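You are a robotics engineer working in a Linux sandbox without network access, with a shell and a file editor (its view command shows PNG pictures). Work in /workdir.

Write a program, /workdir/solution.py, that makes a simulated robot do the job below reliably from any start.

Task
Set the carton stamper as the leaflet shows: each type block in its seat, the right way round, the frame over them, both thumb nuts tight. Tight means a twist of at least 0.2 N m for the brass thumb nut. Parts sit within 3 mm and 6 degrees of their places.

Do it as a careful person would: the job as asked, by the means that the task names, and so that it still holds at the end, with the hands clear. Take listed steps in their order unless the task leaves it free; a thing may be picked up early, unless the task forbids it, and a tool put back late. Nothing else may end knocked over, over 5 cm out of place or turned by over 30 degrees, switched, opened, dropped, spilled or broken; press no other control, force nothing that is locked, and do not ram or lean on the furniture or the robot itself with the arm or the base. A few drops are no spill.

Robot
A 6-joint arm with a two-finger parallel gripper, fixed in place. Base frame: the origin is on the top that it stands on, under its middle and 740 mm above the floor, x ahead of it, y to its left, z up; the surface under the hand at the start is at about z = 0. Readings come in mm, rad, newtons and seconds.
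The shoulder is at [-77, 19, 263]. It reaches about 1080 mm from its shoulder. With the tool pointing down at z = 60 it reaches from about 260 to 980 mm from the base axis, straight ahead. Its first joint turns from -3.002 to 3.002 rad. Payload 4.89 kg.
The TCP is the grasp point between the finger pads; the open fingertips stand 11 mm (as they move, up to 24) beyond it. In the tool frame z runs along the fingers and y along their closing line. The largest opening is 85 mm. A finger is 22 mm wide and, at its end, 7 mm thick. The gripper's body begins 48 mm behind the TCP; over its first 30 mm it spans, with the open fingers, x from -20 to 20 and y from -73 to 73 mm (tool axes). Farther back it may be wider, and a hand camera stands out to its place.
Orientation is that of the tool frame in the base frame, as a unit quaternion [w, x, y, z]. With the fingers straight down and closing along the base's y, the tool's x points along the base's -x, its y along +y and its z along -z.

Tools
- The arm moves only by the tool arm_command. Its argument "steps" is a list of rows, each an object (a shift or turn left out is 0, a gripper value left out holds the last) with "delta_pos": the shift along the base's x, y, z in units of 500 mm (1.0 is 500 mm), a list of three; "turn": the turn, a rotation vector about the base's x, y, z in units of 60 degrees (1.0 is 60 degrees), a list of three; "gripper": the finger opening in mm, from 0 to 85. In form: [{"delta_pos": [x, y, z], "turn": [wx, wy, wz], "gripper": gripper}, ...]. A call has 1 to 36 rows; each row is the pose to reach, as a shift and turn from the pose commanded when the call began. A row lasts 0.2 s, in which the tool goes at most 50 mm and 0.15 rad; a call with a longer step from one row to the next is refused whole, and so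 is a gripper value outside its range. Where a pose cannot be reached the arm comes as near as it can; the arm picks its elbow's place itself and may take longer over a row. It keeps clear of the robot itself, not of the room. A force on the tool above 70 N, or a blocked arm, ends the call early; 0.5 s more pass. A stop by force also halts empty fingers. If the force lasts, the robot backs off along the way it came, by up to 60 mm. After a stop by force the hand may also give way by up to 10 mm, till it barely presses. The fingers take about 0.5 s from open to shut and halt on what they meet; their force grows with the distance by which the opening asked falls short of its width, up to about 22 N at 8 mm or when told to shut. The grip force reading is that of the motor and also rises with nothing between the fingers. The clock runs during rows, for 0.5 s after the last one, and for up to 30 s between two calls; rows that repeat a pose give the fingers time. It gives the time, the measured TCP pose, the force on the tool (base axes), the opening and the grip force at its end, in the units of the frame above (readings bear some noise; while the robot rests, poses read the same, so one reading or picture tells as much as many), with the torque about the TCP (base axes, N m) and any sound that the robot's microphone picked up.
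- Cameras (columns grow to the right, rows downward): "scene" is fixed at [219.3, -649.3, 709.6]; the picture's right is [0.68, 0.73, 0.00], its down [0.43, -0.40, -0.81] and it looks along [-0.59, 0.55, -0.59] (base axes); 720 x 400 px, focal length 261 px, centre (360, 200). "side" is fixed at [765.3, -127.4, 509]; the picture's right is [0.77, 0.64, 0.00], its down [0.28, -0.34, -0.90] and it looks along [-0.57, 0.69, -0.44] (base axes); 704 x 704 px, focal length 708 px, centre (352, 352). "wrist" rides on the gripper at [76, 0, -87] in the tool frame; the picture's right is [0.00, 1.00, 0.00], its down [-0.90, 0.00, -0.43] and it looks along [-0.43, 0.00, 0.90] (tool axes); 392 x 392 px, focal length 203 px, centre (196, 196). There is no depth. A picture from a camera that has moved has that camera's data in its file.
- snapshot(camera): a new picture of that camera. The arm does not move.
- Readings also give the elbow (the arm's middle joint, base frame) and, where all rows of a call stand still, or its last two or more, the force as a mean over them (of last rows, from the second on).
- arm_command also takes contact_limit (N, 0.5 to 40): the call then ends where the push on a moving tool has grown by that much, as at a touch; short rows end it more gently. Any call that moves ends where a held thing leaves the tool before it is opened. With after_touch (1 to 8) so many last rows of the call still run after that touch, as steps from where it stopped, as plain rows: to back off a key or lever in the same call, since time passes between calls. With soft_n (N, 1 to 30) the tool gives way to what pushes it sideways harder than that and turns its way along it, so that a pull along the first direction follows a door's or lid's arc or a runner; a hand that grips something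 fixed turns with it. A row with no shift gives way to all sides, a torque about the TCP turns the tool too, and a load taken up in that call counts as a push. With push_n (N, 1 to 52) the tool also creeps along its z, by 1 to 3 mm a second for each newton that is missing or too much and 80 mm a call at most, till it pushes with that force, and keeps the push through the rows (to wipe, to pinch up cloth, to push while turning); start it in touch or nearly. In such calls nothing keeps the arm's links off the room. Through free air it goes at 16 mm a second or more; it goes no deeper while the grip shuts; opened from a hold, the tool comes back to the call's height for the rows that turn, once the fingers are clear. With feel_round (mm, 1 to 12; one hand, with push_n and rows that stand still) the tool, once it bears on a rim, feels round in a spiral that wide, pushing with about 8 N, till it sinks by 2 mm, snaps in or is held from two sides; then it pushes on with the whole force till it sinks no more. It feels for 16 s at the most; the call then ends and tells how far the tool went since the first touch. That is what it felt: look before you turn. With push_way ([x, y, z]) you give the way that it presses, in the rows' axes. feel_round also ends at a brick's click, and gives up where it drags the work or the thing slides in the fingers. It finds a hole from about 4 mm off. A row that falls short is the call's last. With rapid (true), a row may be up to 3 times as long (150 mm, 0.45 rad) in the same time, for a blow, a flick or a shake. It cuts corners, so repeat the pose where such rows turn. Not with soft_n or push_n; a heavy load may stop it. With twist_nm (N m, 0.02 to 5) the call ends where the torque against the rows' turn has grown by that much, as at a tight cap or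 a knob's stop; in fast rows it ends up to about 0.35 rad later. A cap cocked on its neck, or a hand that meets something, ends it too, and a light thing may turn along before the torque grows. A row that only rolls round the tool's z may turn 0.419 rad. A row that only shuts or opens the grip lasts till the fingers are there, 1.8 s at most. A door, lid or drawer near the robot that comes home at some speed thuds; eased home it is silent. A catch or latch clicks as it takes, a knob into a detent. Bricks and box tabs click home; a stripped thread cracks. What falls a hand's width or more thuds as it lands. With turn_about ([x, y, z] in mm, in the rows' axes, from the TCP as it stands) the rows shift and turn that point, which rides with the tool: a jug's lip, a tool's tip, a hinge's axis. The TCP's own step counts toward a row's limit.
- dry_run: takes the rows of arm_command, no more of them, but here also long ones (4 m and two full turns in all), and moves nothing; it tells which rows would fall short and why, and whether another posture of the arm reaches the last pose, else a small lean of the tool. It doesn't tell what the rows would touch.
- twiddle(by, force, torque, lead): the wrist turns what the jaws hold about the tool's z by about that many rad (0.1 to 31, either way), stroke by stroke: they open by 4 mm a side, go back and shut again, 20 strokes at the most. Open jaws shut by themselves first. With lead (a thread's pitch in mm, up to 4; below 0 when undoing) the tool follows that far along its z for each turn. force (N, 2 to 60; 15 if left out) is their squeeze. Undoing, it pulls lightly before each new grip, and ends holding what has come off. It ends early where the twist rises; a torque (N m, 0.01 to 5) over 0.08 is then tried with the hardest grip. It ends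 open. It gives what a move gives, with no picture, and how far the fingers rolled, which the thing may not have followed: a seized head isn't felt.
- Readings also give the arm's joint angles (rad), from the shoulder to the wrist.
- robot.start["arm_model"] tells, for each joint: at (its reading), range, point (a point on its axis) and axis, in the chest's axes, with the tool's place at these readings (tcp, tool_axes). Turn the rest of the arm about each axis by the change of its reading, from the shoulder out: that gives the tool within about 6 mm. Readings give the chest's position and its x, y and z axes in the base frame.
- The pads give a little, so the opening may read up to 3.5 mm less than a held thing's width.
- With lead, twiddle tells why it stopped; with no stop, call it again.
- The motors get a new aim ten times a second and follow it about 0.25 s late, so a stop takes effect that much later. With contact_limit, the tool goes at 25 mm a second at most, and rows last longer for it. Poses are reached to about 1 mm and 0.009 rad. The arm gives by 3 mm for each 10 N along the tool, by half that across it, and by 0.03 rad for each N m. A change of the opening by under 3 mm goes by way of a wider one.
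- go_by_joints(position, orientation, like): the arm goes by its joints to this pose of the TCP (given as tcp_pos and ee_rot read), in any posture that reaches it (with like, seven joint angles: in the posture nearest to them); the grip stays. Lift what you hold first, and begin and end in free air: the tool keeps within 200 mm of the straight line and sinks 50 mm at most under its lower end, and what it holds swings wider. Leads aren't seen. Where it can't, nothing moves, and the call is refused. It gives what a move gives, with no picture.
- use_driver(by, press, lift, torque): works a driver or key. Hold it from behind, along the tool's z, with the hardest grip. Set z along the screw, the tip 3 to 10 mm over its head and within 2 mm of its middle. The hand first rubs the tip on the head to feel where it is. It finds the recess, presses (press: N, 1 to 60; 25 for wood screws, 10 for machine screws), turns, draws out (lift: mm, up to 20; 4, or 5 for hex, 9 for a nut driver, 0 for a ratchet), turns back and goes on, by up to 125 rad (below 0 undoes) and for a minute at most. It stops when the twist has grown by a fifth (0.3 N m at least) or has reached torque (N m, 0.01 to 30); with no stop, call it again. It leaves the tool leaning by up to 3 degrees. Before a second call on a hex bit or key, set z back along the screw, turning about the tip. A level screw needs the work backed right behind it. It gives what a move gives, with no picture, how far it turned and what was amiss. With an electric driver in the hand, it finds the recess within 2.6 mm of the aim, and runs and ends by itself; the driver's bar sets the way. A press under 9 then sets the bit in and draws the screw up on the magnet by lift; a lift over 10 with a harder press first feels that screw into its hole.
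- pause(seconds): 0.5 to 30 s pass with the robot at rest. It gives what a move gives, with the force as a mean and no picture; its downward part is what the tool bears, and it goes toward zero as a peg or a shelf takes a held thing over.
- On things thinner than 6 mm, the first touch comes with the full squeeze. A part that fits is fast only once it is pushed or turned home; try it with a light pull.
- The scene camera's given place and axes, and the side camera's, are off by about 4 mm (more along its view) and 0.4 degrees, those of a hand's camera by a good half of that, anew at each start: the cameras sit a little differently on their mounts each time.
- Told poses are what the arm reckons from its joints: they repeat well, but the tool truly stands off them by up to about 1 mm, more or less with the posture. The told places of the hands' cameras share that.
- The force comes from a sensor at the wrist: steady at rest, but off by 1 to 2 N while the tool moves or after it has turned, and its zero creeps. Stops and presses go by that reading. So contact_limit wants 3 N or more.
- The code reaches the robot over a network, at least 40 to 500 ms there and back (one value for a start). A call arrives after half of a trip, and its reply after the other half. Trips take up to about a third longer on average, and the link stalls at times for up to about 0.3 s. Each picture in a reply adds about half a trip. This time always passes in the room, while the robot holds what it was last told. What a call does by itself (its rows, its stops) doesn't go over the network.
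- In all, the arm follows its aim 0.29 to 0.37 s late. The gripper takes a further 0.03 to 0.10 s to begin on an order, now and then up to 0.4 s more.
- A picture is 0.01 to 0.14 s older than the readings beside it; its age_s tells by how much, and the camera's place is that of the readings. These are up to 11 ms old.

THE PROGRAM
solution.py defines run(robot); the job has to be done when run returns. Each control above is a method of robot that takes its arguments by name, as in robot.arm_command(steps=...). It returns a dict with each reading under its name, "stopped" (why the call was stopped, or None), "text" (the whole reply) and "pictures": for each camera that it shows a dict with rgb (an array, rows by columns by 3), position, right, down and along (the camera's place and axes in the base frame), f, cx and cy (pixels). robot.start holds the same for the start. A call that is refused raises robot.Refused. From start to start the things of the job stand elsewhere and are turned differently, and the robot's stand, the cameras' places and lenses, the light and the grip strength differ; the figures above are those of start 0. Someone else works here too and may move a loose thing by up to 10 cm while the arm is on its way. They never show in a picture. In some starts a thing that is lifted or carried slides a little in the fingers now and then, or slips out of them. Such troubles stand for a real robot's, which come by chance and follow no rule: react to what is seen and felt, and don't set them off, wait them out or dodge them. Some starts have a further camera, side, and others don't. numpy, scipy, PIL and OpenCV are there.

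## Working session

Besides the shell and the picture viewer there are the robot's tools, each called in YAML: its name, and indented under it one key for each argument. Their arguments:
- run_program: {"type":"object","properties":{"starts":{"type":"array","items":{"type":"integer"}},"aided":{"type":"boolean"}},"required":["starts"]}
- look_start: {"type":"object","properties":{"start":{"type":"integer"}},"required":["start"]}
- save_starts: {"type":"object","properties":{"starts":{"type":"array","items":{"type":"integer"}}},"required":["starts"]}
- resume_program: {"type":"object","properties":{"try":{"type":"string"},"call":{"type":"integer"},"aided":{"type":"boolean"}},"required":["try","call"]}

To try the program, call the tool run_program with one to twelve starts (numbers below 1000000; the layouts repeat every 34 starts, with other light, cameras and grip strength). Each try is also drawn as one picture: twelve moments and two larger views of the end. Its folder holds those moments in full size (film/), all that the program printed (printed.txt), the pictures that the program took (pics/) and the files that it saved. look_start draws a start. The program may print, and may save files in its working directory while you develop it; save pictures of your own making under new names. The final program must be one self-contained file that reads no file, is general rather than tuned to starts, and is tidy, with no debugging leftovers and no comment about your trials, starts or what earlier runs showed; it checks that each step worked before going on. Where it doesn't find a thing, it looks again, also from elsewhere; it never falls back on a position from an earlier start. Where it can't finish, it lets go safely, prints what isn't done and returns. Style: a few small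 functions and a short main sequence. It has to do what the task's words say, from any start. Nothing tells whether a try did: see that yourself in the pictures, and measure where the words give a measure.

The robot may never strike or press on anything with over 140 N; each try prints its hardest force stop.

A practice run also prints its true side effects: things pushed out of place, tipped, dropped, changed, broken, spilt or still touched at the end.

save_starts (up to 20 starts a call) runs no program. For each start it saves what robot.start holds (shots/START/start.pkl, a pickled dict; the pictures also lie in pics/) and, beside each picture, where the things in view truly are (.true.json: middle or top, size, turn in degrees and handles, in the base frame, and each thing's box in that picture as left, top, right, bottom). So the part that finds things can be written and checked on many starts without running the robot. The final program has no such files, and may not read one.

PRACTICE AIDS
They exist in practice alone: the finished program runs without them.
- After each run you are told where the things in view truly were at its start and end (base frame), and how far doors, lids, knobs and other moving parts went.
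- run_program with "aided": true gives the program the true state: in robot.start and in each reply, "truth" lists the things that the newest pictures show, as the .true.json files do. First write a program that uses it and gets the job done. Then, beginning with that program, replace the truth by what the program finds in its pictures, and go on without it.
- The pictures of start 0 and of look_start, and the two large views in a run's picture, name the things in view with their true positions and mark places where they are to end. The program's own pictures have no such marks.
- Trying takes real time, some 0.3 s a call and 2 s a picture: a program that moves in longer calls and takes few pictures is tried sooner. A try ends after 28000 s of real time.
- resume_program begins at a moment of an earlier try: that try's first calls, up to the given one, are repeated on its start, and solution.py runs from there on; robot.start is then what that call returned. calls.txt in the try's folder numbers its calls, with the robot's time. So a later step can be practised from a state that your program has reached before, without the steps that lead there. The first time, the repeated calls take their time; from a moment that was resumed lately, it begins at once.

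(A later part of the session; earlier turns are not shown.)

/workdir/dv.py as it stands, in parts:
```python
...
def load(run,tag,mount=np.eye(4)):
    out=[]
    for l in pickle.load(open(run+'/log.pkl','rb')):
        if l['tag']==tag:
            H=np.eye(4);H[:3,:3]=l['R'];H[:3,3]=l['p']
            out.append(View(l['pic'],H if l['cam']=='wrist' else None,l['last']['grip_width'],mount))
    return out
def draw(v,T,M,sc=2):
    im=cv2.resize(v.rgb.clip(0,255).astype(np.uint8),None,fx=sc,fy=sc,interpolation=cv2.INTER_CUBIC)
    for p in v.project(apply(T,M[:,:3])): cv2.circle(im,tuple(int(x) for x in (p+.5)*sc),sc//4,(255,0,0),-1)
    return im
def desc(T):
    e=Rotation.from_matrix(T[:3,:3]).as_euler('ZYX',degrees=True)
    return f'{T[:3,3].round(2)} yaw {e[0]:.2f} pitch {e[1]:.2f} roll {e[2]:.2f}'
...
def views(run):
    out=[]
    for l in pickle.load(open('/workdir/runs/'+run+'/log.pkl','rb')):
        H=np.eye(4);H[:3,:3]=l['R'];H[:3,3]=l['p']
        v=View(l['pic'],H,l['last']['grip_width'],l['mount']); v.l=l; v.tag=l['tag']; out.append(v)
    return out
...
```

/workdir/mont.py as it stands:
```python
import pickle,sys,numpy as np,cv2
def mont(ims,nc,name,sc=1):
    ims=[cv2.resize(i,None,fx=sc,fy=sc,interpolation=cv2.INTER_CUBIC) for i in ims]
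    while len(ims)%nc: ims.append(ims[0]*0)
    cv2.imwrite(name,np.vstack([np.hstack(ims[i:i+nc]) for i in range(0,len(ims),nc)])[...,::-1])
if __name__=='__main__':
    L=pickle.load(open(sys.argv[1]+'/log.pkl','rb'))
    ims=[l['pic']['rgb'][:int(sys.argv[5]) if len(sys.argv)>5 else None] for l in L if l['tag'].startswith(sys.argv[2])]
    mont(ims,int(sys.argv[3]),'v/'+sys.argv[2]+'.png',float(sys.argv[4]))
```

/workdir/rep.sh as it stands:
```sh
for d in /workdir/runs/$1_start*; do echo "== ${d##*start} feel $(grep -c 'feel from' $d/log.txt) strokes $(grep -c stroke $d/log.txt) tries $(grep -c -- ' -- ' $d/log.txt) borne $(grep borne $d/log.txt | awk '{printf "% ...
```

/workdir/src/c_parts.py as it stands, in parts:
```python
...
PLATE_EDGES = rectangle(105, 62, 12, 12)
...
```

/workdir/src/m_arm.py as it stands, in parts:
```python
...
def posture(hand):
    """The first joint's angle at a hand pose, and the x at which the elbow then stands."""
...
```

run_program:
  starts: [18,23,27,28,29,30]
  aided: true

```text
start 18: the program ran to its end; ended at 1619 s after 936 calls; force stops 0; side effects: none; picture: runs/038_start18/film.png
truly, at the start (base frame, mm): steel stamp plate middle [272.0, 445.0, 19.0], turned 144.0 degrees; arrows block middle [118.0, 756.0, 21.0], turned 87.0 degrees; letter t block middle [451.0, 603.0, 16.0], turned 128.0 degrees; letter o block middle [179.0, 633.0, 21.0], turned 87.0 degrees; letter l block middle [185.0, 777.0, 21.0], turned 87.0 degrees; figure five block middle [383.0, 602.0, 16.0], turned -104.0 degrees; figure three block middle [183.0, 729.0, 21.0], turned 87.0 degrees; figure seven block middle [395.0, 741.0, 16.0], turned 120.0 degrees; figure two block middle [112.0, 662.0, 21.0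], turned 32.0 degrees; figure four block middle [249.0, 726.0, 21.0], turned 87.0 degrees; silver clamping frame middle [162.0, 210.0, 27.0], turned 90.0 degrees; brass thumb nut middle [303.0, 157.0, 10.0], turned -11.0 degrees; brass thumb nut middle [335.0, 217.0, 7.0], turned -156.0 degrees; carton stamper leaflet middle [-80.0, 390.0, 133.0], turned 89.0 degrees
truly, at the end (base frame, mm): steel stamp plate middle [272.0, 444.0, 19.0], turned 144.0 degrees; arrows block middle [292.0, 398.0, 28.0], turned 145.0 degrees; letter t block middle [257.0, 423.0, 28.0], turned 144.0 degrees; letter o block middle [233.0, 441.0, 28.0], turned 144.0 degrees; letter l block middle [210.0, 458.0, 28.0], turned 144.0 degrees; figure five block middle [334.0, 431.0, 28.0], turned 144.0 degrees; figure three block middle [310.0, 448.0, 28.0], turned 144.0 degrees; figure seven block middle [287.0, 465.0, 28.0], turned 144.0 degrees; figure two block middle [263.0, 482.0, 28.0], turned 144.0 degrees; figure four block middle [241.0, 499.0, 28.0], turned 144.0 degrees; silver clamping frame middle [272.0, 445.0, 30.0], turned 145.0 degrees; brass thumb nut middle [344.0, 392.0, 32.0], turned 62.0 degrees; brass thumb nut middle [200.0, 497.0, 32.0], turned -11.0 degrees; wooden parts board middle [200.0, 210.0, 9.0], turned 90.0 degrees; figure one block middle [181.0, 681.0, 21.0], turned 87.0 degrees
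The stamper is set.

start 23: the program ran to its end; ended at 1450 s after 899 calls; force stops 0; side effects: none; picture: runs/038_start23/film.png
truly, at the start (base frame, mm): steel stamp plate middle [242.0, 453.0, 19.0], turned -30.0 degrees; arrows block middle [65.0, 748.0, 16.0], turned 125.0 degrees; letter t block middle [278.0, 673.0, 21.0], turned -165.0 degrees; letter o block middle [197.0, 631.0, 21.0], turned 86.0 degrees; letter l block middle [206.0, 775.0, 21.0], turned 86.0 degrees; figure five block middle [262.0, 627.0, 21.0], turned 86.0 degrees; figure three block middle [203.0, 727.0, 21.0], turned 86.0 degrees; figure seven block middle [272.0, 770.0, 21.0], turned 86.0 degrees; figure two block middle [144.0, 655.0, 21.0], turned -77.0 degrees; figure four block middle [269.0, 722.0, 21.0], turned 86.0 degrees; silver clamping frame middle [156.0, 210.0, 27.0], turned 87.0 degrees; brass thumb nut middle [360.0, 176.0, 7.0], turned 167.0 degrees; brass thumb nut middle [310.0, 248.0, 7.0], turned 5.0 degrees; carton stamper leaflet middle [-65.0, 398.0, 133.0], turned 100.0 degrees; figure one block middle [200.0, 679.0, 21.0], turned 86.0 degrees; wooden type tray middle [201.0, 703.0, 6.0], turned 86.0 degrees
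truly, at the end (base frame, mm): steel stamp plate middle [241.0, 451.0, 19.0], turned -29.0 degrees; arrows block middle [217.0, 495.0, 28.0], turned -29.0 degrees; letter t block middle [254.0, 473.0, 28.0], turned -29.0 degrees; letter o block middle [279.0, 459.0, 28.0], turned -29.0 degrees; letter l block middle [304.0, 445.0, 28.0], turned -29.0 degrees; figure five block middle [178.0, 457.0, 28.0], turned -29.0 degrees; figure three block middle [203.0, 443.0, 28.0], turned -30.0 degrees; figure seven block middle [228.0, 428.0, 28.0], turned -30.0 degrees; figure two block middle [254.0, 414.0, 28.0], turned -30.0 degrees; figure four block middle [278.0, 400.0, 28.0], turned -29.0 degrees; silver clamping frame middle [241.0, 452.0, 30.0], turned 151.0 degrees; brass thumb nut middle [319.0, 407.0, 32.0], turned 149.0 degrees; brass thumb nut middle [164.0, 495.0, 32.0], turned 150.0 degrees; figure one block middle [200.0, 679.0, 21.0], turned 86.0 degrees; wooden type tray middle [201.0, 703.0, 6.0], turned 86.0 degrees; carton stamper leaflet middle [-65.0, 398.0, 133.0], turned 100.0 degrees
The stamper is set.

start 27: the program ran to its end; ended at 1232 s after 907 calls; force stops 0; side effects: none; picture: runs/038_start27/film.png
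truly, at the start (base frame, mm): steel stamp plate middle [213.0, 456.0, 19.0], turned 86.0 degrees; arrows block middle [124.0, 736.0, 21.0], turned 90.0 degrees; letter t block middle [258.0, 676.0, 21.0], turned -36.0 degrees; letter o block middle [154.0, 614.0, 21.0], turned 22.0 degrees; letter l block middle [190.0, 760.0, 21.0], turned 90.0 degrees; figure five block middle [361.0, 594.0, 16.0], turned 94.0 degrees; figure three block middle [190.0, 712.0, 21.0], turned 90.0 degrees; figure seven block middle [256.0, 760.0, 21.0], turned 90.0 degrees; figure two block middle [64.0, 476.0, 16.0], turned 16.0 degrees; figure four block middle [330.0, 687.0, 16.0], turned 126.0 degrees; silver clamping frame middle [158.0, 202.0, 27.0], turned 95.0 degrees; brass thumb nut middle [285.0, 142.0, 15.0], turned 50.0 degrees; brass thumb nut middle [340.0, 353.0, 7.0], turned -12.0 degrees; carton stamper leaflet middle [-106.0, 479.0, 133.0], turned 82.0 degrees; figure one block middle [190.0, 664.0, 21.0], turned 90.0 degrees
truly, at the end (base frame, mm): steel stamp plate middle [212.0, 455.0, 19.0], turned 87.0 degrees; arrows block middle [183.0, 414.0, 28.0], turned 87.0 degrees; letter t block middle [186.0, 457.0, 28.0], turned 87.0 degrees; letter o block middle [187.0, 486.0, 28.0], turned -93.0 degrees; letter l block middle [190.0, 514.0, 28.0], turned 87.0 degrees; figure five block middle [234.0, 396.0, 28.0], turned 87.0 degrees; figure three block middle [236.0, 425.0, 28.0], turned 87.0 degrees; figure seven block middle [237.0, 454.0, 28.0], turned 87.0 degrees; figure two block middle [239.0, 483.0, 28.0], turned 87.0 degrees; figure four block middle [241.0, 511.0, 28.0], turned 87.0 degrees; silver clamping frame middle [212.0, 456.0, 30.0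], turned 86.0 degrees; brass thumb nut middle [207.0, 367.0, 32.0], turned 86.0 degrees; brass thumb nut middle [217.0, 544.0, 32.0], turned 65.0 degrees; wooden parts board middle [196.0, 205.0, 9.0], turned 95.0 degrees; figure one block middle [190.0, 664.0, 21.0], turned 90.0 degrees; wooden type tray middle [190.0, 688.0, 6.0], turned 90.0 degrees
The stamper is set.

start 28: the program ran to its end; ended at 1569 s after 1066 calls; force stops 0; side effects: none; picture: runs/038_start28/film.png
truly, at the start (base frame, mm): steel stamp plate middle [387.0, 472.0, 19.0], turned -171.0 degrees; arrows block middle [111.0, 728.0, 21.0], turned -180.0 degrees; letter t block middle [444.0, 630.0, 16.0], turned 146.0 degrees; letter o block middle [172.0, 626.0, 21.0], turned 86.0 degrees; letter l block middle [182.0, 770.0, 21.0], turned 86.0 degrees; figure five block middle [244.0, 540.0, 16.0], turned 0.0 degrees; figure three block middle [179.0, 722.0, 21.0], turned 86.0 degrees; figure seven block middle [391.0, 730.0, 16.0], turned -105.0 degrees; figure two block middle [171.0, 556.0, 16.0], turned 75.0 degrees; figure four block middle [248.0, 747.0, 21.0], turned -162.0 degrees; silver clamping frame middle [155.0, 200.0, 27.0], turned 96.0 degrees; brass thumb nut middle [393.0, 160.0, 7.0], turned 27.0 degrees; brass thumb nut middle [348.0, 263.0, 7.0], turned 28.0 degrees; figure one block middle [175.0, 674.0, 21.0], turned 86.0 degrees; wooden type tray middle [177.0, 698.0, 6.0], turned 86.0 degrees
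truly, at the end (base frame, mm): steel stamp plate middle [387.0, 471.0, 19.0], turned -171.0 degrees; arrows block middle [434.0, 451.0, 28.0], turned -171.0 degrees; letter t block middle [391.0, 446.0, 28.0], turned -171.0 degrees; letter o block middle [362.0, 441.0, 28.0], turned 8.0 degrees; letter l block middle [334.0, 437.0, 28.0], turned -171.0 degrees; figure five block middle [440.0, 505.0, 28.0], turned -171.0 degrees; figure three block middle [412.0, 500.0, 28.0], turned -171.0 degrees; figure seven block middle [383.0, 496.0, 28.0], turned -171.0 degrees; figure two block middle [354.0, 492.0, 28.0], turned -172.0 degrees; figure four block middle [326.0, 488.0, 28.0], turned -171.0 degrees; silver clamping frame middle [387.0, 470.0, 30.0], turned 9.0 degrees; brass thumb nut middle [475.0, 484.0, 32.0], turned -103.0 degrees; brass thumb nut middle [299.0, 458.0, 32.0], turned 30.0 degrees
The stamper is set.

start 29: the program ran to its end; ended at 1557 s after 922 calls; force stops 0; side effects: none; picture: runs/038_start29/film.png
truly, at the start (base frame, mm): steel stamp plate middle [296.0, 444.0, 19.0], turned 153.0 degrees; arrows block middle [101.0, 733.0, 21.0], turned 95.0 degrees; letter t block middle [239.0, 672.0, 21.0], turned 95.0 degrees; letter o block middle [177.0, 619.0, 21.0], turned 95.0 degrees; letter l block middle [165.0, 763.0, 21.0], turned 95.0 degrees; figure five block middle [415.0, 591.0, 16.0], turned -104.0 degrees; figure three block middle [169.0, 715.0, 21.0], turned 95.0 degrees; figure seven block middle [231.0, 768.0, 21.0], turned 95.0 degrees; figure two block middle [85.0, 544.0, 16.0], turned -94.0 degrees; figure four block middle [235.0, 720.0, 21.0], turned 95.0 degrees; silver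 clamping frame middle [155.0, 194.0, 27.0], turned 88.0 degrees; brass thumb nut middle [265.0, 154.0, 15.0], turned -42.0 degrees; brass thumb nut middle [367.0, 226.0, 7.0], turned -97.0 degrees; wooden parts board middle [193.0, 192.0, 9.0], turned 88.0 degrees
truly, at the end (base frame, mm): steel stamp plate middle [295.0, 442.0, 19.0], turned 153.0 degrees; arrows block middle [321.0, 399.0, 28.0], turned 153.0 degrees; letter t block middle [283.0, 419.0, 28.0], turned 152.0 degrees; letter o block middle [258.0, 432.0, 28.0], turned -28.0 degrees; letter l block middle [232.0, 445.0, 28.0], turned 153.0 degrees; figure five block middle [358.0, 438.0, 28.0], turned 153.0 degrees; figure three block middle [333.0, 451.0, 28.0], turned 153.0 degrees; figure seven block middle [307.0, 464.0, 28.0], turned 153.0 degrees; figure two block middle [281.0, 477.0, 28.0], turned 153.0 degrees; figure four block middle [256.0, 491.0, 28.0], turned 153.0 degrees; silver clamping frame middle [296.0, 442.0, 30.0], turned 153.0 degrees; brass thumb nut middle [374.0, 401.0, 32.0], turned 86.0 degrees; brass thumb nut middle [216.0, 482.0, 32.0], turned -119.0 degrees; wooden parts board middle [193.0, 192.0, 9.0], turned 88.0 degrees
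The stamper is set.

start 30: the program ran to its end; ended at 1316 s after 907 calls; force stops 0; side effects: none; picture: runs/038_start30/film.png
truly, at the start (base frame, mm): steel stamp plate middle [272.0, 445.0, 19.0], turned 163.0 degrees; arrows block middle [102.0, 690.0, 21.0], turned -88.0 degrees; letter t block middle [247.0, 675.0, 21.0], turned 97.0 degrees; letter o block middle [187.0, 619.0, 21.0], turned 97.0 degrees; letter l block middle [169.0, 762.0, 21.0], turned 97.0 degrees; figure five block middle [450.0, 520.0, 16.0], turned -155.0 degrees; figure three block middle [175.0, 714.0, 21.0], turned 97.0 degrees; figure seven block middle [436.0, 706.0, 16.0], turned -91.0 degrees; figure two block middle [131.0, 612.0, 21.0], turned 64.0 degrees; figure four block middle [387.0, 634.0, 16.0], turned -160.0 degrees; silver clamping frame middle [162.0, 210.0, 27.0], turned 90.0 degrees; brass thumb nut middle [256.0, 160.0, 15.0], turned 29.0 degrees; brass thumb nut middle [342.0, 250.0, 7.0], turned 97.0 degrees; carton stamper leaflet middle [-105.0, 409.0, 133.0], turned 84.0 degrees; figure one block middle [181.0, 667.0, 21.0], turned 97.0 degrees; wooden type tray middle [178.0, 690.0, 6.0], turned 97.0 degrees
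truly, at the end (base frame, mm): steel stamp plate middle [272.0, 446.0, 19.0], turned 163.0 degrees; arrows block middle [305.0, 408.0, 28.0], turned 163.0 degrees; letter t block middle [264.0, 421.0, 28.0], turned 164.0 degrees; letter o block middle [236.0, 429.0, 28.0], turned 163.0 degrees; letter l block middle [209.0, 438.0, 28.0], turned 163.0 degrees; figure five block middle [334.0, 453.0, 28.0], turned 163.0 degrees; figure three block middle [307.0, 462.0, 28.0], turned 163.0 degrees; figure seven block middle [279.0, 470.0, 28.0], turned 163.0 degrees; figure two block middle [252.0, 479.0, 28.0], turned 163.0 degrees; figure four block middle [224.0, 487.0, 28.0], turned 163.0 degrees; silver clamping frame middle [271.0, 446.0, 30.0], turned 163.0 degrees; brass thumb nut middle [357.0, 420.0, 32.0], turned 164.0 degrees; brass thumb nut middle [187.0, 472.0, 32.0], turned 74.0 degrees; wooden parts board middle [200.0, 210.0, 9.0], turned 90.0 degrees; figure one block middle [181.0, 667.0, 21.0], turned 97.0 degrees
The stamper is set.
```

```bash
cd /workdir && sh rep.sh 038 110; cat start0/pics/*.true.json 2>/dev/null | head -c 300; python3 - <<'E'
import json,glob
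f=sorted(glob.glob('/workdir/shots/0/pics/*true.json'))
print(f)
d=json.load(open(f[0]))
d=d if isinstance(d,list) else d.get('things',d)
for t in d:
    if 'letter o' in t['name'] or 'frame' in t['name'] or 'letter t' in t['name']: print(t)
E
```

```text
== 18 feel 4 strokes 102 tries 16 borne 0.11 0.31 0.34  left 5.75 
1222s v131 !! set aside [373.6 546.6 29.5] y146.0 p0.0 r-179.9 38.06
== 23 feel 3 strokes 98 tries 17 borne 0.33 0.34  left 3.75 
268s v43 !! slipped arrows [ 65.2 747.9 91.5] y-55.0 p-0.1 r-179.9
472s v70 !! block gone 3
== 27 feel 7 strokes 98 tries 16 borne 0.39 0.40  left 7.55 
931s v131 !! set aside [ 77.8 461.5 30.1] y171.6 p-10.9 r180.0 0.00
== 28 feel 0 strokes 105 tries 17 borne 0.09 0.08 0.33 0.04 0.10 0.31  left 4.43 
258s v44 !! not taken -0.17 0.00
1100s v134 !! slipped second thumb nut [377.1 370.3 91.6] y174.5 p0.1 r-179.5
== 29 feel 3 strokes 98 tries 17 borne 0.36 0.37  left 5.65 
1176s v136 !! set aside [353.2 567.1 30.7] y149.1 p-11.0 r179.6 0.00
== 30 feel 3 strokes 100 tries 16 borne 0.33 0.29  left 0.21 
968s v130 !! set aside [351.9 568.7 29.8] y149.1 p-10.9 r179.9 0.00
['/workdir/shots/0/pics/000_scene.true.json', '/workdir/shots/0/pics/000_side.true.json', '/workdir/shots/0/pics/000_wrist.true.json']
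{'name': 'letter t block', 'centre': [256.0, 664.0, 21.0], 'size': [26.0, 36.0, 31.0], 'yaw': 90.0, 'tilt': 0, 'foot_top_z': [5.0, 36.0], 'box': [585, 202, 599, 213]}
{'name': 'letter o block', 'centre': [198.0, 614.0, 21.0], 'size': [26.0, 36.0, 31.0], 'yaw': 3.0, 'tilt': 0, 'foot_top_z': [5.0, 36.0], 'box': [568, 201, 579, 212]}
{'name': 'silver clamping frame', 'centre': [164.0, 211.0, 27.0], 'size': [206.0, 108.0, 17.0], 'yaw': 89.0, 'tilt': 0, 'foot_top_z': [18.0, 35.0], 'box': [512, 229, 556, 276]}
```

```bash
cd /workdir && python3 - <<'E'
from dv import *
V=views('038_start27')
print([(i,v.tag) for i,v in enumerate(V)][:40])
ims=[V[i].rgb.astype(np.uint8) for i,v in enumerate(V) if v.tag=='measure_block'][2:4]+[V[i].rgb.astype(np.uint8) for i,v in enumerate(V) if v.tag=='track_plate'][6:8]
mont(ims,2,'v/a.png',1.5)
E
```

```text
[(0, 'find_plate'), (1, 'measure_plate'), (2, 'measure_plate'), (3, 'measure_plate'), (4, 'find_leaflet'), (5, 'find_leaflet'), (6, 'find_leaflet'), (7, 'find_leaflet'), (8, 'get_bearings'), (9, 'get_bearings'), (10, 'get_bearings'), (11, 'get_bearings'), (12, 'get_bearings'), (13, 'track_plate'), (14, 'track_plate'), (15, 'survey'), (16, 'survey'), (17, 'survey'), (18, 'survey'), (19, 'read_from_above'), (20, 'read_from_above'), (21, 'measure_block'), (22, 'measure_block'), (23, 'track_plate'), (24, 'seat_block'), (25, 'track_plate'), (26, 'track_plate'), (27, 'read_from_above'), (28, 'read_from_above'), (29, 'read_from_above'), (30, 'measure_block'), (31, 'measure_block'), (32, 'track_plate'), (33, 'seat_block'), (34, 'track_plate'), (35, 'track_plate'), (36, 'measure_block'), (37, 'measure_block'), (38, 'track_plate'), (39, 'seat_block')]
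```

View /workdir/v/a.png

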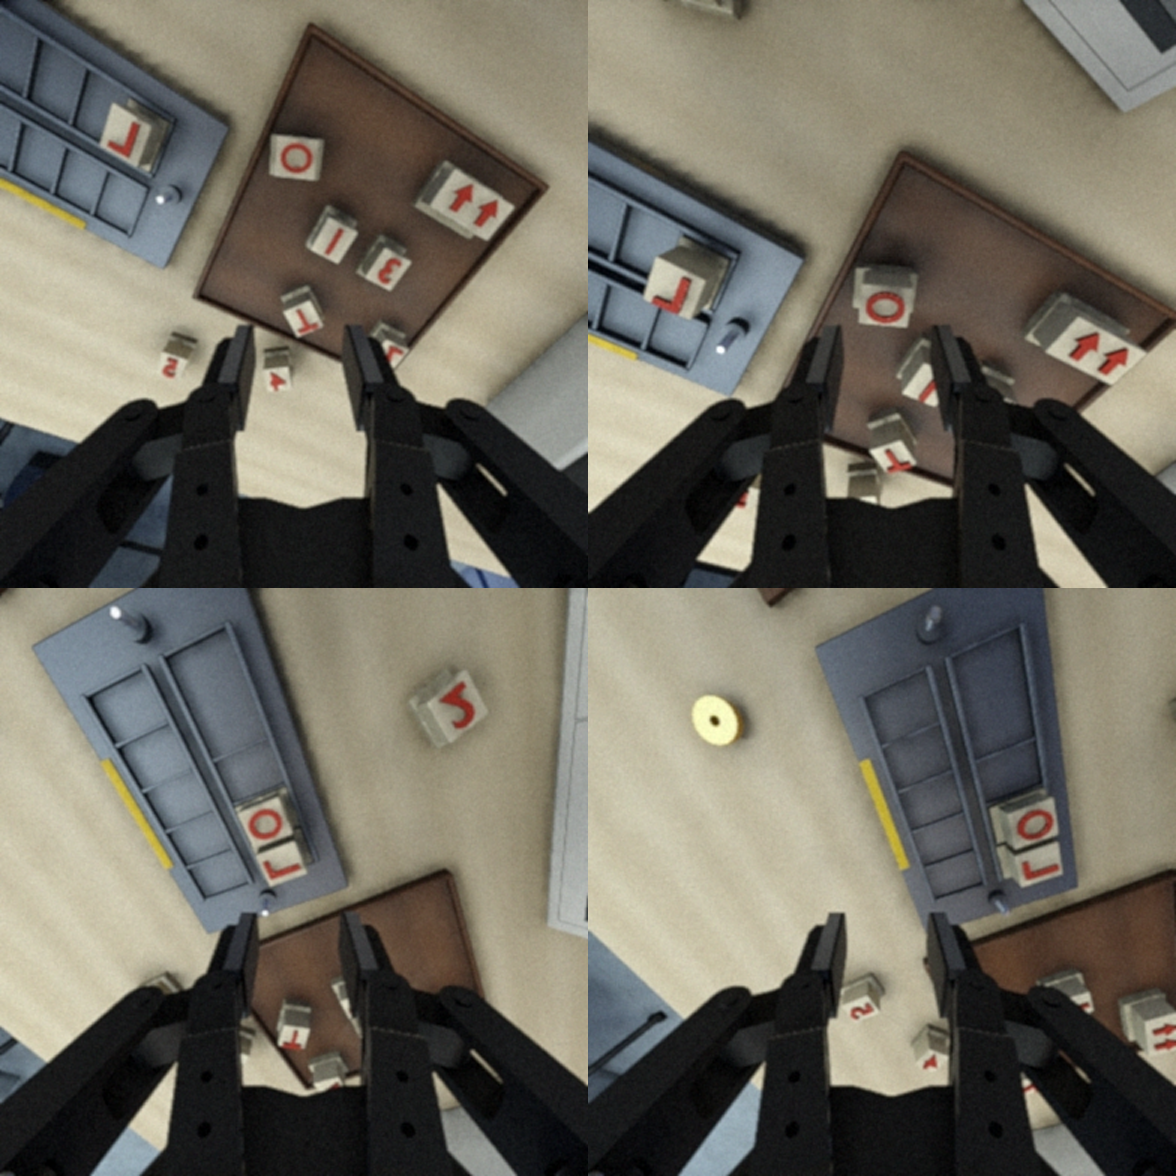

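View /workdir/start0/pics/000_side.png

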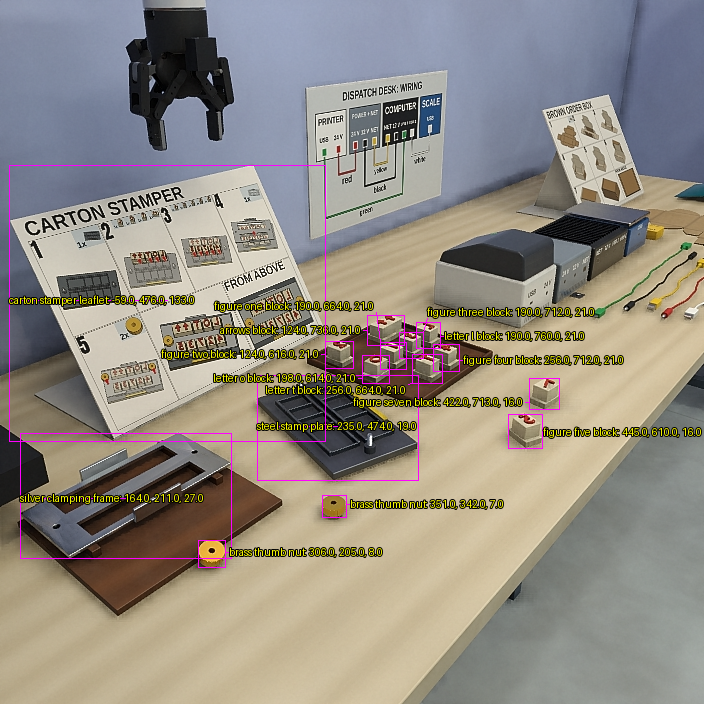

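run_program:
  starts: [31,32,33,0,1,2]
  aided: true

```text
start 31: the program ran to its end; ended at 1394 s after 932 calls; force stops 0; side effects: none; picture: runs/039_start31/film.png
truly, at the start (base frame, mm): steel stamp plate middle [309.0, 479.0, 19.0], turned -169.0 degrees; arrows block middle [107.0, 685.0, 21.0], turned -95.0 degrees; letter t block middle [415.0, 620.0, 16.0], turned 149.0 degrees; letter o block middle [183.0, 622.0, 21.0], turned 94.0 degrees; letter l block middle [173.0, 766.0, 21.0], turned 94.0 degrees; figure five block middle [249.0, 627.0, 21.0], turned 94.0 degrees; figure three block middle [177.0, 718.0, 21.0], turned 94.0 degrees; figure seven block middle [239.0, 771.0, 21.0], turned 94.0 degrees; figure two block middle [68.0, 428.0, 16.0], turned 137.0 degrees; figure four block middle [340.0, 709.0, 16.0], turned -25.0 degrees; silver clamping frame middle [162.0, 210.0, 27.0], turned 90.0 degrees; brass thumb nut middle [348.0, 244.0, 7.0], turned -148.0 degrees; brass thumb nut middle [395.0, 323.0, 7.0], turned -139.0 degrees; figure one block middle [180.0, 670.0, 21.0], turned 94.0 degrees; wooden type tray middle [178.0, 694.0, 6.0], turned 94.0 degrees; carton stamper leaflet middle [-104.0, 479.0, 133.0], turned 83.0 degrees
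truly, at the end (base frame, mm): steel stamp plate middle [308.0, 478.0, 19.0], turned -169.0 degrees; arrows block middle [356.0, 461.0, 28.0], turned -168.0 degrees; letter t block middle [313.0, 453.0, 28.0], turned -169.0 degrees; letter o block middle [284.0, 447.0, 28.0], turned -169.0 degrees; letter l block middle [256.0, 442.0, 28.0], turned -169.0 degrees; figure five block middle [360.0, 514.0, 28.0], turned -169.0 degrees; figure three block middle [332.0, 509.0, 28.0], turned -169.0 degrees; figure seven block middle [303.0, 503.0, 28.0], turned -169.0 degrees; figure two block middle [275.0, 497.0, 28.0], turned -169.0 degrees; figure four block middle [247.0, 492.0, 28.0], turned -169.0 degrees; silver clamping frame middle [308.0, 477.0, 30.0], turned 11.0 degrees; brass thumb nut middle [395.0, 495.0, 32.0], turned 12.0 degrees; brass thumb nut middle [221.0, 461.0, 32.0], turned -124.0 degrees; figure one block middle [180.0, 670.0, 21.0], turned 94.0 degrees; wooden type tray middle [178.0, 694.0, 6.0], turned 94.0 degrees
The stamper is set.

start 32: the program ran to its end; ended at 998 s after 759 calls; force stops 0; side effects: none; picture: runs/039_start32/film.png
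truly, at the start (base frame, mm): steel stamp plate middle [329.0, 443.0, 19.0], turned 20.0 degrees; arrows block middle [124.0, 736.0, 21.0], turned 90.0 degrees; letter t block middle [256.0, 664.0, 21.0], turned 90.0 degrees; letter o block middle [201.0, 606.0, 21.0], turned -86.0 degrees; letter l block middle [190.0, 760.0, 21.0], turned 90.0 degrees; figure five block middle [339.0, 596.0, 16.0], turned 51.0 degrees; figure three block middle [190.0, 712.0, 21.0], turned 90.0 degrees; figure seven block middle [434.0, 746.0, 16.0], turned -138.0 degrees; figure two block middle [175.0, 444.0, 16.0], turned 24.0 degrees; figure four block middle [256.0, 712.0, 21.0], turned 90.0 degrees; silver clamping frame middle [169.0, 200.0, 27.0], turned 84.0 degrees; brass thumb nut middle [264.0, 143.0, 15.0], turned -162.0 degrees; brass thumb nut middle [364.0, 310.0, 7.0], turned -143.0 degrees; carton stamper leaflet middle [-86.0, 350.0, 133.0], turned 85.0 degrees; wooden parts board middle [207.0, 196.0, 9.0], turned 84.0 degrees; figure one block middle [190.0, 664.0, 21.0], turned 90.0 degrees
truly, at the end (base frame, mm): steel stamp plate middle [330.0, 443.0, 19.0], turned 20.0 degrees; arrows block middle [280.0, 452.0, 28.0], turned 19.0 degrees; letter t block middle [321.0, 467.0, 28.0], turned 20.0 degrees; letter o block middle [348.0, 477.0, 28.0], turned 20.0 degrees; letter l block middle [376.0, 486.0, 28.0], turned 19.0 degrees; figure five block middle [284.0, 399.0, 28.0], turned 20.0 degrees; figure three block middle [311.0, 408.0, 28.0], turned 20.0 degrees; figure seven block middle [339.0, 419.0, 28.0], turned 20.0 degrees; figure two block middle [366.0, 428.0, 28.0], turned 19.0 degrees; figure four block middle [393.0, 437.0, 28.0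], turned 20.0 degrees; silver clamping frame middle [330.0, 443.0, 30.0], turned 20.0 degrees; brass thumb nut middle [264.0, 143.0, 15.0], turned -162.0 degrees; brass thumb nut middle [414.0, 473.0, 32.0], turned -116.0 degrees; carton stamper leaflet middle [-86.0, 350.0, 133.0], turned 85.0 degrees; wooden parts board middle [207.0, 196.0, 9.0], turned 84.0 degrees; figure one block middle [190.0, 664.0, 21.0], turned 90.0 degrees
Stopped: the arm's way is blocked.
Not done: second thumb nut.

start 33: the program ran to its end; ended at 1695 s after 1038 calls; force stops 0; side effects: none; picture: runs/039_start33/film.png
truly, at the start (base frame, mm): steel stamp plate middle [140.0, 494.0, 19.0], turned 135.0 degrees; arrows block middle [157.0, 756.0, 16.0], turned 53.0 degrees; letter t block middle [297.0, 571.0, 21.0], turned 45.0 degrees; letter o block middle [216.0, 584.0, 21.0], turned 45.0 degrees; letter l block middle [318.0, 686.0, 21.0], turned 45.0 degrees; figure five block middle [263.0, 537.0, 21.0], turned 45.0 degrees; figure three block middle [255.0, 678.0, 21.0], turned 79.0 degrees; figure seven block middle [365.0, 639.0, 21.0], turned 45.0 degrees; figure two block middle [192.0, 652.0, 21.0], turned 125.0 degrees; figure four block middle [331.0, 605.0, 21.0], turned 45.0 degrees; silver clamping frame middle [-123.0, 287.0, 27.0], turned 70.0 degrees; brass thumb nut middle [22.0, 257.0, 7.0], turned 41.0 degrees; brass thumb nut middle [89.0, 362.0, 7.0], turned 120.0 degrees; carton stamper leaflet middle [-126.0, 604.0, 133.0], turned 45.0 degrees; wooden parts board middle [-88.0, 273.0, 9.0], turned 70.0 degrees; figure one block middle [250.0, 618.0, 21.0], turned 45.0 degrees
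truly, at the end (base frame, mm): steel stamp plate middle [140.0, 494.0, 19.0], turned 135.0 degrees; arrows block middle [153.0, 445.0, 28.0], turned 136.0 degrees; letter t block middle [123.0, 476.0, 28.0], turned 135.0 degrees; letter o block middle [102.0, 496.0, 28.0], turned -44.0 degrees; letter l block middle [81.0, 516.0, 28.0], turned 135.0 degrees; figure five block middle [200.0, 472.0, 28.0], turned 135.0 degrees; figure three block middle [179.0, 492.0, 28.0], turned 135.0 degrees; figure seven block middle [159.0, 512.0, 28.0], turned 135.0 degrees; figure two block middle [138.0, 533.0, 28.0], turned 135.0 degrees; figure four block middle [117.0, 553.0, 28.0], turned 135.0 degrees; silver clamping frame middle [140.0, 494.0, 30.0], turned 135.0 degrees; brass thumb nut middle [204.0, 432.0, 32.0], turned 133.0 degrees; brass thumb nut middle [77.0, 557.0, 32.0], turned -115.0 degrees; figure one block middle [250.0, 618.0, 21.0], turned 45.0 degrees; wooden type tray middle [267.0, 635.0, 6.0], turned 45.0 degrees; thermal printer middle [470.0, 838.0, 68.0], turned 45.0 degrees
The stamper is set.

start 0: the program ran to its end; ended at 793 s after 591 calls; force stops 0; side effects: none; picture: runs/039_start0/film.png
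truly, at the start (base frame, mm): steel stamp plate middle [235.0, 474.0, 19.0], turned 162.0 degrees; arrows block middle [124.0, 736.0, 21.0], turned 90.0 degrees; letter t block middle [256.0, 664.0, 21.0], turned 90.0 degrees; letter o block middle [198.0, 614.0, 21.0], turned 3.0 degrees; letter l block middle [190.0, 760.0, 21.0], turned 90.0 degrees; figure five block middle [445.0, 610.0, 16.0], turned 66.0 degrees; figure three block middle [190.0, 712.0, 21.0], turned 90.0 degrees; figure seven block middle [422.0, 713.0, 16.0], turned -7.0 degrees; figure two block middle [124.0, 616.0, 21.0], turned 90.0 degrees; figure four block middle [256.0, 712.0, 21.0], turned 90.0 degrees; silver clamping frame middle [164.0, 211.0, 27.0], turned 89.0 degrees; brass thumb nut middle [306.0, 205.0, 8.0], turned -60.0 degrees; brass thumb nut middle [351.0, 342.0, 7.0], turned 53.0 degrees; carton stamper leaflet middle [-59.0, 476.0, 133.0], turned 91.0 degrees; figure one block middle [190.0, 664.0, 21.0], turned 90.0 degrees
truly, at the end (base frame, mm): steel stamp plate middle [235.0, 474.0, 19.0], turned 162.0 degrees; arrows block middle [268.0, 436.0, 28.0], turned 162.0 degrees; letter t block middle [227.0, 449.0, 28.0], turned 162.0 degrees; letter o block middle [199.0, 458.0, 28.0], turned 162.0 degrees; letter l block middle [172.0, 468.0, 28.0], turned 161.0 degrees; figure five block middle [298.0, 480.0, 28.0], turned 162.0 degrees; figure three block middle [270.0, 489.0, 28.0], turned 161.0 degrees; figure seven block middle [243.0, 498.0, 28.0], turned 162.0 degrees; figure two block middle [216.0, 508.0, 28.0], turned 162.0 degrees; figure four block middle [188.0, 517.0, 28.0], turned 162.0 degrees; silver clamping frame middle [234.0, 475.0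, 30.0], turned 162.0 degrees; brass thumb nut middle [264.0, 600.0, 13.0], turned 12.0 degrees; brass thumb nut middle [351.0, 342.0, 7.0], turned 53.0 degrees; figure one block middle [190.0, 664.0, 21.0], turned 90.0 degrees; wooden type tray middle [190.0, 688.0, 6.0], turned 90.0 degrees; carton stamper leaflet middle [-59.0, 476.0, 133.0], turned 91.0 degrees
Stopped: the stamp plate could not be measured.
Not done: first thumb nut, second thumb nut.

start 1: the program ran to its end; ended at 1217 s after 859 calls; force stops 0; side effects: none; picture: runs/039_start1/film.png
truly, at the start (base frame, mm): steel stamp plate middle [205.0, 448.0, 19.0], turned -15.0 degrees; arrows block middle [-50.0, 728.0, 16.0], turned -21.0 degrees; letter t block middle [254.0, 664.0, 21.0], turned 90.0 degrees; letter o block middle [188.0, 616.0, 21.0], turned 90.0 degrees; letter l block middle [188.0, 760.0, 21.0], turned 90.0 degrees; figure five block middle [254.0, 616.0, 21.0], turned 90.0 degrees; figure three block middle [188.0, 712.0, 21.0], turned 90.0 degrees; figure seven block middle [254.0, 760.0, 21.0], turned 90.0 degrees; figure two block middle [122.0, 616.0, 21.0], turned 90.0 degrees; figure four block middle [254.0, 712.0, 21.0], turned 90.0 degrees; silver clamping frame middle [159.0, 213.0, 27.0], turned 90.0 degrees; brass thumb nut middle [389.0, 207.0, 7.0], turned -49.0 degrees; brass thumb nut middle [400.0, 311.0, 7.0], turned 134.0 degrees
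truly, at the end (base frame, mm): steel stamp plate middle [204.0, 449.0, 19.0], turned -14.0 degrees; arrows block middle [169.0, 484.0, 28.0], turned -14.0 degrees; letter t block middle [211.0, 473.0, 28.0], turned -14.0 degrees; letter o block middle [239.0, 466.0, 28.0], turned -14.0 degrees; letter l block middle [266.0, 459.0, 28.0], turned -14.0 degrees; figure five block middle [142.0, 437.0, 28.0], turned -14.0 degrees; figure three block middle [170.0, 430.0, 28.0], turned -14.0 degrees; figure seven block middle [198.0, 423.0, 28.0], turned -14.0 degrees; figure two block middle [227.0, 416.0, 28.0], turned -14.0 degrees; figure four block middle [254.0, 409.0, 28.0], turned -14.0 degrees; silver clamping frame middle [204.0, 449.0, 30.0], turned 166.0 degrees; brass thumb nut middle [291.0, 427.0, 32.0], turned -62.0 degrees; brass thumb nut middle [118.0, 470.0, 32.0], turned 120.0 degrees; figure one block middle [188.0, 664.0, 21.0], turned 90.0 degrees; wooden type tray middle [188.0, 688.0, 6.0], turned 90.0 degrees; carton stamper leaflet middle [-93.0, 368.0, 133.0], turned 102.0 degrees
The stamper is set.

start 2: the program ran to its end; ended at 1248 s after 909 calls; force stops 0; side effects: none; picture: runs/039_start2/film.png
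truly, at the start (base frame, mm): steel stamp plate middle [220.0, 450.0, 19.0], turned 90.0 degrees; arrows block middle [96.0, 703.0, 21.0], turned 75.0 degrees; letter t block middle [423.0, 528.0, 16.0], turned 175.0 degrees; letter o block middle [215.0, 619.0, 21.0], turned -55.0 degrees; letter l block middle [173.0, 768.0, 21.0], turned 90.0 degrees; figure five block middle [359.0, 523.0, 16.0], turned -86.0 degrees; figure three block middle [173.0, 720.0, 21.0], turned 90.0 degrees; figure seven block middle [341.0, 810.0, 16.0], turned -11.0 degrees; figure two block middle [61.0, 474.0, 16.0], turned 90.0 degrees; figure four block middle [239.0, 720.0, 21.0], turned 90.0 degrees; silver clamping frame middle [155.0, 199.0, 27.0], turned 91.0 degrees; brass thumb nut middle [249.0, 154.0, 15.0], turned -47.0 degrees; brass thumb nut middle [372.0, 266.0, 7.0], turned -140.0 degrees; carton stamper leaflet middle [-93.0, 492.0, 133.0], turned 91.0 degrees; figure one block middle [174.0, 672.0, 21.0], turned 90.0 degrees; wooden type tray middle [173.0, 696.0, 6.0], turned 90.0 degrees
truly, at the end (base frame, mm): steel stamp plate middle [220.0, 450.0, 19.0], turned 91.0 degrees; arrows block middle [195.0, 406.0, 28.0], turned 91.0 degrees; letter t block middle [194.0, 449.0, 28.0], turned 91.0 degrees; letter o block middle [194.0, 478.0, 28.0], turned -89.0 degrees; letter l block middle [194.0, 507.0, 28.0], turned 91.0 degrees; figure five block middle [246.0, 392.0, 28.0], turned 91.0 degrees; figure three block middle [246.0, 421.0, 28.0], turned 91.0 degrees; figure seven block middle [246.0, 450.0, 28.0], turned 91.0 degrees; figure two block middle [246.0, 478.0, 28.0], turned 91.0 degrees; figure four block middle [245.0, 507.0, 28.0],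 turned 91.0 degrees; silver clamping frame middle [220.0, 450.0, 30.0], turned 91.0 degrees; brass thumb nut middle [221.0, 361.0, 32.0], turned -159.0 degrees; brass thumb nut middle [219.0, 539.0, 32.0], turned -44.0 degrees; wooden parts board middle [193.0, 200.0, 9.0], turned 91.0 degrees; figure one block middle [174.0, 672.0, 21.0], turned 90.0 degrees; wooden type tray middle [173.0, 696.0, 6.0], turned 90.0 degrees
The stamper is set.
```

```bash
cd /workdir && sh rep.sh 039 110
```

```text
== 0 feel 0 strokes 0 tries 14 borne  left 0.68 
159s v32 !! slipped O [221.6 478.7 91.7] y162.2 p0.2 r179.5
252s v43 !! set aside [424.1 419.7 39. ] y136.7 p-54.9 r179.9 115.65
679s v110 !! plate lost
738s v124 !! plate lost
757s v129 !! plate lost
== 1 feel 7 strokes 98 tries 15 borne 0.29 0.37  left 1.09 
== 2 feel 1 strokes 98 tries 16 borne 0.33 0.30  left 6.82 
923s v133 !! set aside [ 86.7 455.1 29.5] y170.0 p-10.9 r179.9 0.00
== 31 feel 3 strokes 98 tries 16 borne 0.33 0.36  left 6.82 
648s v105 !! slipped first thumb nut [311.9 399.5 91.4] y-131.3 p-0.1 r-179.7
== 32 feel 3 strokes 49 tries 16 borne 0.33  left 7.52 
364s v65 !! set aside [451.5 334. 37.7] y-53.9 p-9.5 r179.3 10.06
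== 33 feel 4 strokes 98 tries 18 borne 0.35 0.28  left 11.12 
720s v101 !! slipped first thumb nut [ 21.5 257.7 92.2] y-34.6 p-11.3 r179.8
789s v114 !! not taken 2.92 0.00
1312s v162 !! set aside [ 10.9 428.5 30.7] y179.8 p-21.9 r-180.0 0.00
```

```bash
cd /workdir && tail -8 runs/039_start32/log.txt | cut -c1-200; tail -8 runs/039_start32/calls.txt | cut -c1-200; echo; sed -n '/v100 /,$p' runs/039_start0/log.txt | cut -c1-150 | tail -32
```

```text
915s v118 check 3 [-0.  -0.3  0.9] y1.5 p0.0 r0.0 0.96
915s v118 check 5 [0.  0.3 0.8] y1.0 p0.0 r0.0 0.96
920s v120 nut above [414.3  470.88  25.  ] 0.93 0.55
929s v125 nut [414.2 471.5  38.5] y-1.0 p-2.0 r2.5 0.96 under [414.2 471.5  37.8] y0.7 p-2.4 r3.1 -1.47
929s v125 nut done True [0.1 0.7 0.2] y-18.8 p0.0 r0.0
929s v125 -- second thumb nut
960s v132 nut above [266.27 143.56  25.  ] 0.98 0.57
972s v137 nut [264.3 142.3  22.5] y1.5 p0.2 r0.2 0.97 under [264.3 142.4  22. ] y0.6 p0.5 r0.3 -2.04
752 990.6 s snapshot
753 990.7 s dry_run
754 993.6 s arm_command
755 993.7 s snapshot
756 993.9 s dry_run
757 996.8 s arm_command
758 996.9 s snapshot
759 998.1 s arm_command
```

```bash
cd /workdir && tail -42 runs/039_start32/calls.txt | awk '{printf "%s:%s ",$1,$4}'; echo; grep -v check runs/039_start0/log.txt | cut -c1-150 | tail -32; python3 - <<'E'
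from dv import *
V=views('039_start32')
for i in range(136,len(V)): 
    v=V[i]; print(i,v.tag,desc(v.hand),np.round(posture(v.hand),2))
print(desc(V[-1].l['leaflet']))
E
```

```text
718:snapshot 719:arm_command 720:arm_command 721:snapshot 722:arm_command 723:arm_command 724:snapshot 725:snapshot 726:dry_run 727:dry_run 728:dry_run 729:dry_run 730:dry_run 731:dry_run 732:dry_run 733:dry_run 734:dry_run 735:dry_run 736:dry_run 737:dry_run 738:dry_run 739:dry_run 740:dry_run 741:arm_command 742:arm_command 743:snapshot 744:dry_run 745:arm_command 746:snapshot 747:dry_run 748:arm_command 749:snapshot 750:dry_run 751:arm_command 752:snapshot 753:dry_run 754:arm_command 755:snapshot 756:dry_run 757:arm_command 758:snapshot 759:arm_command 
518s v84 inserted [0.1 0.5 0.2] y0.2 p0.2 r-0.1
528s v86 plate [-0.1  0.3  0. ] y0.0 p0.0 r0.0 0.79
528s v86 -- 5
536s v88 block 5 [445.4 610.7  30.8] y66.5 p-5.5 r-0.3 5.51 0.94 0.09
550s v89 plate [-0.1 -0.1  0. ] y0.0 p0.0 r0.0 0.70
551s v90 slide -0.30 0.90
554s v90 inserted [-0.   0.2  0. ] y-0.0 p-0.3 r-0.2
565s v92 plate [ 0.1 -0.2  0. ] y0.0 p0.0 r0.0 0.80
565s v92 -- frame
573s v94 frame [165.  212.7  14. ] y-90.0 p0.0 r0.0 [164.8 211.   22.4] y-90.9 p0.0 r0.0 1.52
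584s v95 plate [0.2 0.1 0. ] y-0.0 p0.0 r0.0 0.73
606s v96 frame in hand [ 0.6  0.1 -0.3] y0.3 p6.5 r1.9 0.92
609s v97 frame in hand [ 0.1  0.1 -3.6] y-0.2 p-1.9 r-0.4 0.73
612s v97 frame left 0.68
617s v97 -- frame
641s v101 frame [234.8 474.7  23. ] y162.0 p0.0 r0.0 [234.3 475.5  25. ] y162.1 p-0.7 r0.4 1.54
641s v101 -- first thumb nut
656s v103 nut above [308.77 208.68  25.  ] 0.96 0.60
665s v108 nut [307.7 205.7  15.1] y2.4 p11.4 r2.6 0.95 under [307.7 205.7  14.7] y5.8 p10.2 r3.6 -1.00
679s v110 plate [1.2 0.7 0. ] y-0.6 p0.0 r0.0 0.25
679s v110 plate by type [-0.  0.  0.] y-0.0 p0.0 r0.0 0.00
679s v110 !! plate lost
692s v114 plate? [233.9 475.2   3.1] y161.8 p0.0 r0.0 0.28 0.60
733s v123 plate? [233.9 475.    7. ] y-18.3 p0.0 r0.0 0.41 -0.55
738s v124 plate [0.7 0.7 0. ] y-0.6 p0.0 r0.0 0.33
738s v124 plate by type [0. 0. 0.] y-0.0 p0.0 r0.0 0.00
738s v124 !! plate lost
751s v128 plate? [233.9 475.3   5.6] y-18.3 p0.0 r0.0 0.43 -0.58
757s v129 plate [0.2 0.7 0. ] y-0.4 p0.0 r0.0 0.32
757s v129 plate by type [-0.  0.  0.] y0.0 p0.0 r0.0 0.00
757s v129 !! plate lost
770s v133 plate? [232.8 475.6   1.8] y161.9 p0.0 r0.0 0.41 0.60
136 measure_nut [391.3 103.2  89.2] yaw -166.49 pitch -11.21 roll 179.94 [ -0.05 162.41]
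137 nut_grasps [391.3 103.2  89.2] yaw -166.49 pitch -11.21 roll 179.94 [ -0.05 162.41]
138 survey [339.8 271.7 340.2] yaw 93.24 pitch -0.24 roll 179.91 [   0.42 -102.35]
139 survey [475.2 352.  340.1] yaw 148.31 pitch -0.17 roll 179.81 [ 0.45 43.58]
140 survey [486.6 509.2 340.1] yaw -156.57 pitch -0.20 roll 179.84 [  0.67 104.48]
141 survey [350.3 610.5 340.1] yaw -96.65 pitch -0.16 roll -179.99 [ 0.93 55.68]
142 survey [203.5 555.5 340.2] yaw -41.58 pitch 0.11 roll 179.96 [  1.08 -24.95]
143 survey [164.9 403.2 340.1] yaw 13.44 pitch -0.24 roll -179.91 [   0.99 -102.64]
[-85.23 351.95   0.  ] yaw 84.00 pitch 0.00 roll 0.00
```

```bash
cd /workdir && python3 - <<'E'
from dv import *
V=views('039_start0')
mont([draw(V[i],V[108].l['plate'],PLATE_EDGES,2)[:600] for i in (109,123)],2,'v/a.png',1)
E
for d in runs/03[489]_start*; do echo -n "${d##*start}: "; sed -n '/-- first thumb nut/,$p' $d/log.txt | grep -E ' plate (\[|by)' | awk '{printf "%s%s ", ($4=="by"?"T":""), $NF}'; echo; done
```

```text
12: 0.53 0.51 0.57 0.30 T0.95 0.57 0.29 T0.95 0.52 0.57 0.23 T0.95 
15: 0.54 0.58 0.29 T0.93 0.52 0.57 0.21 T0.93 
18: 0.52 0.58 0.23 T0.95 
20: 0.53 0.57 0.27 T0.95 0.53 0.58 0.15 T0.95 
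23: 0.63 0.57 0.59 0.72 0.15 T0.94 
9: 0.51 0.54 0.22 T0.93 0.56 0.56 0.12 T0.93 
18: 0.80 0.71 0.22 T0.95 0.51 0.57 0.14 T0.95 
23: 0.69 0.71 0.30 T0.95 0.63 0.74 0.14 T0.94 
27: 0.52 0.56 0.23 T0.92 0.51 0.56 0.22 T0.93 
28: 0.71 0.48 T0.95 0.17 T0.95 0.72 0.65 0.12 T0.95 
29: 0.57 0.65 0.21 T0.93 0.54 0.58 0.24 T0.94 
30: 0.72 0.73 0.23 T0.93 0.61 0.61 0.13 T0.94 
0: 0.25 T0.00 0.33 T0.00 0.32 T0.00 
1: 0.69 0.63 0.14 T0.94 0.71 0.44 T0.94 0.20 T0.94 
2: 0.51 0.58 0.25 T0.93 0.52 0.55 0.28 T0.94 
31: 0.71 0.73 0.26 T0.95 0.69 0.72 0.22 T0.94 
32: 0.54 0.49 T0.95 0.26 T0.94 
33: 0.52 0.58 0.14 T0.93 0.51 0.56 0.11 T0.93 
```

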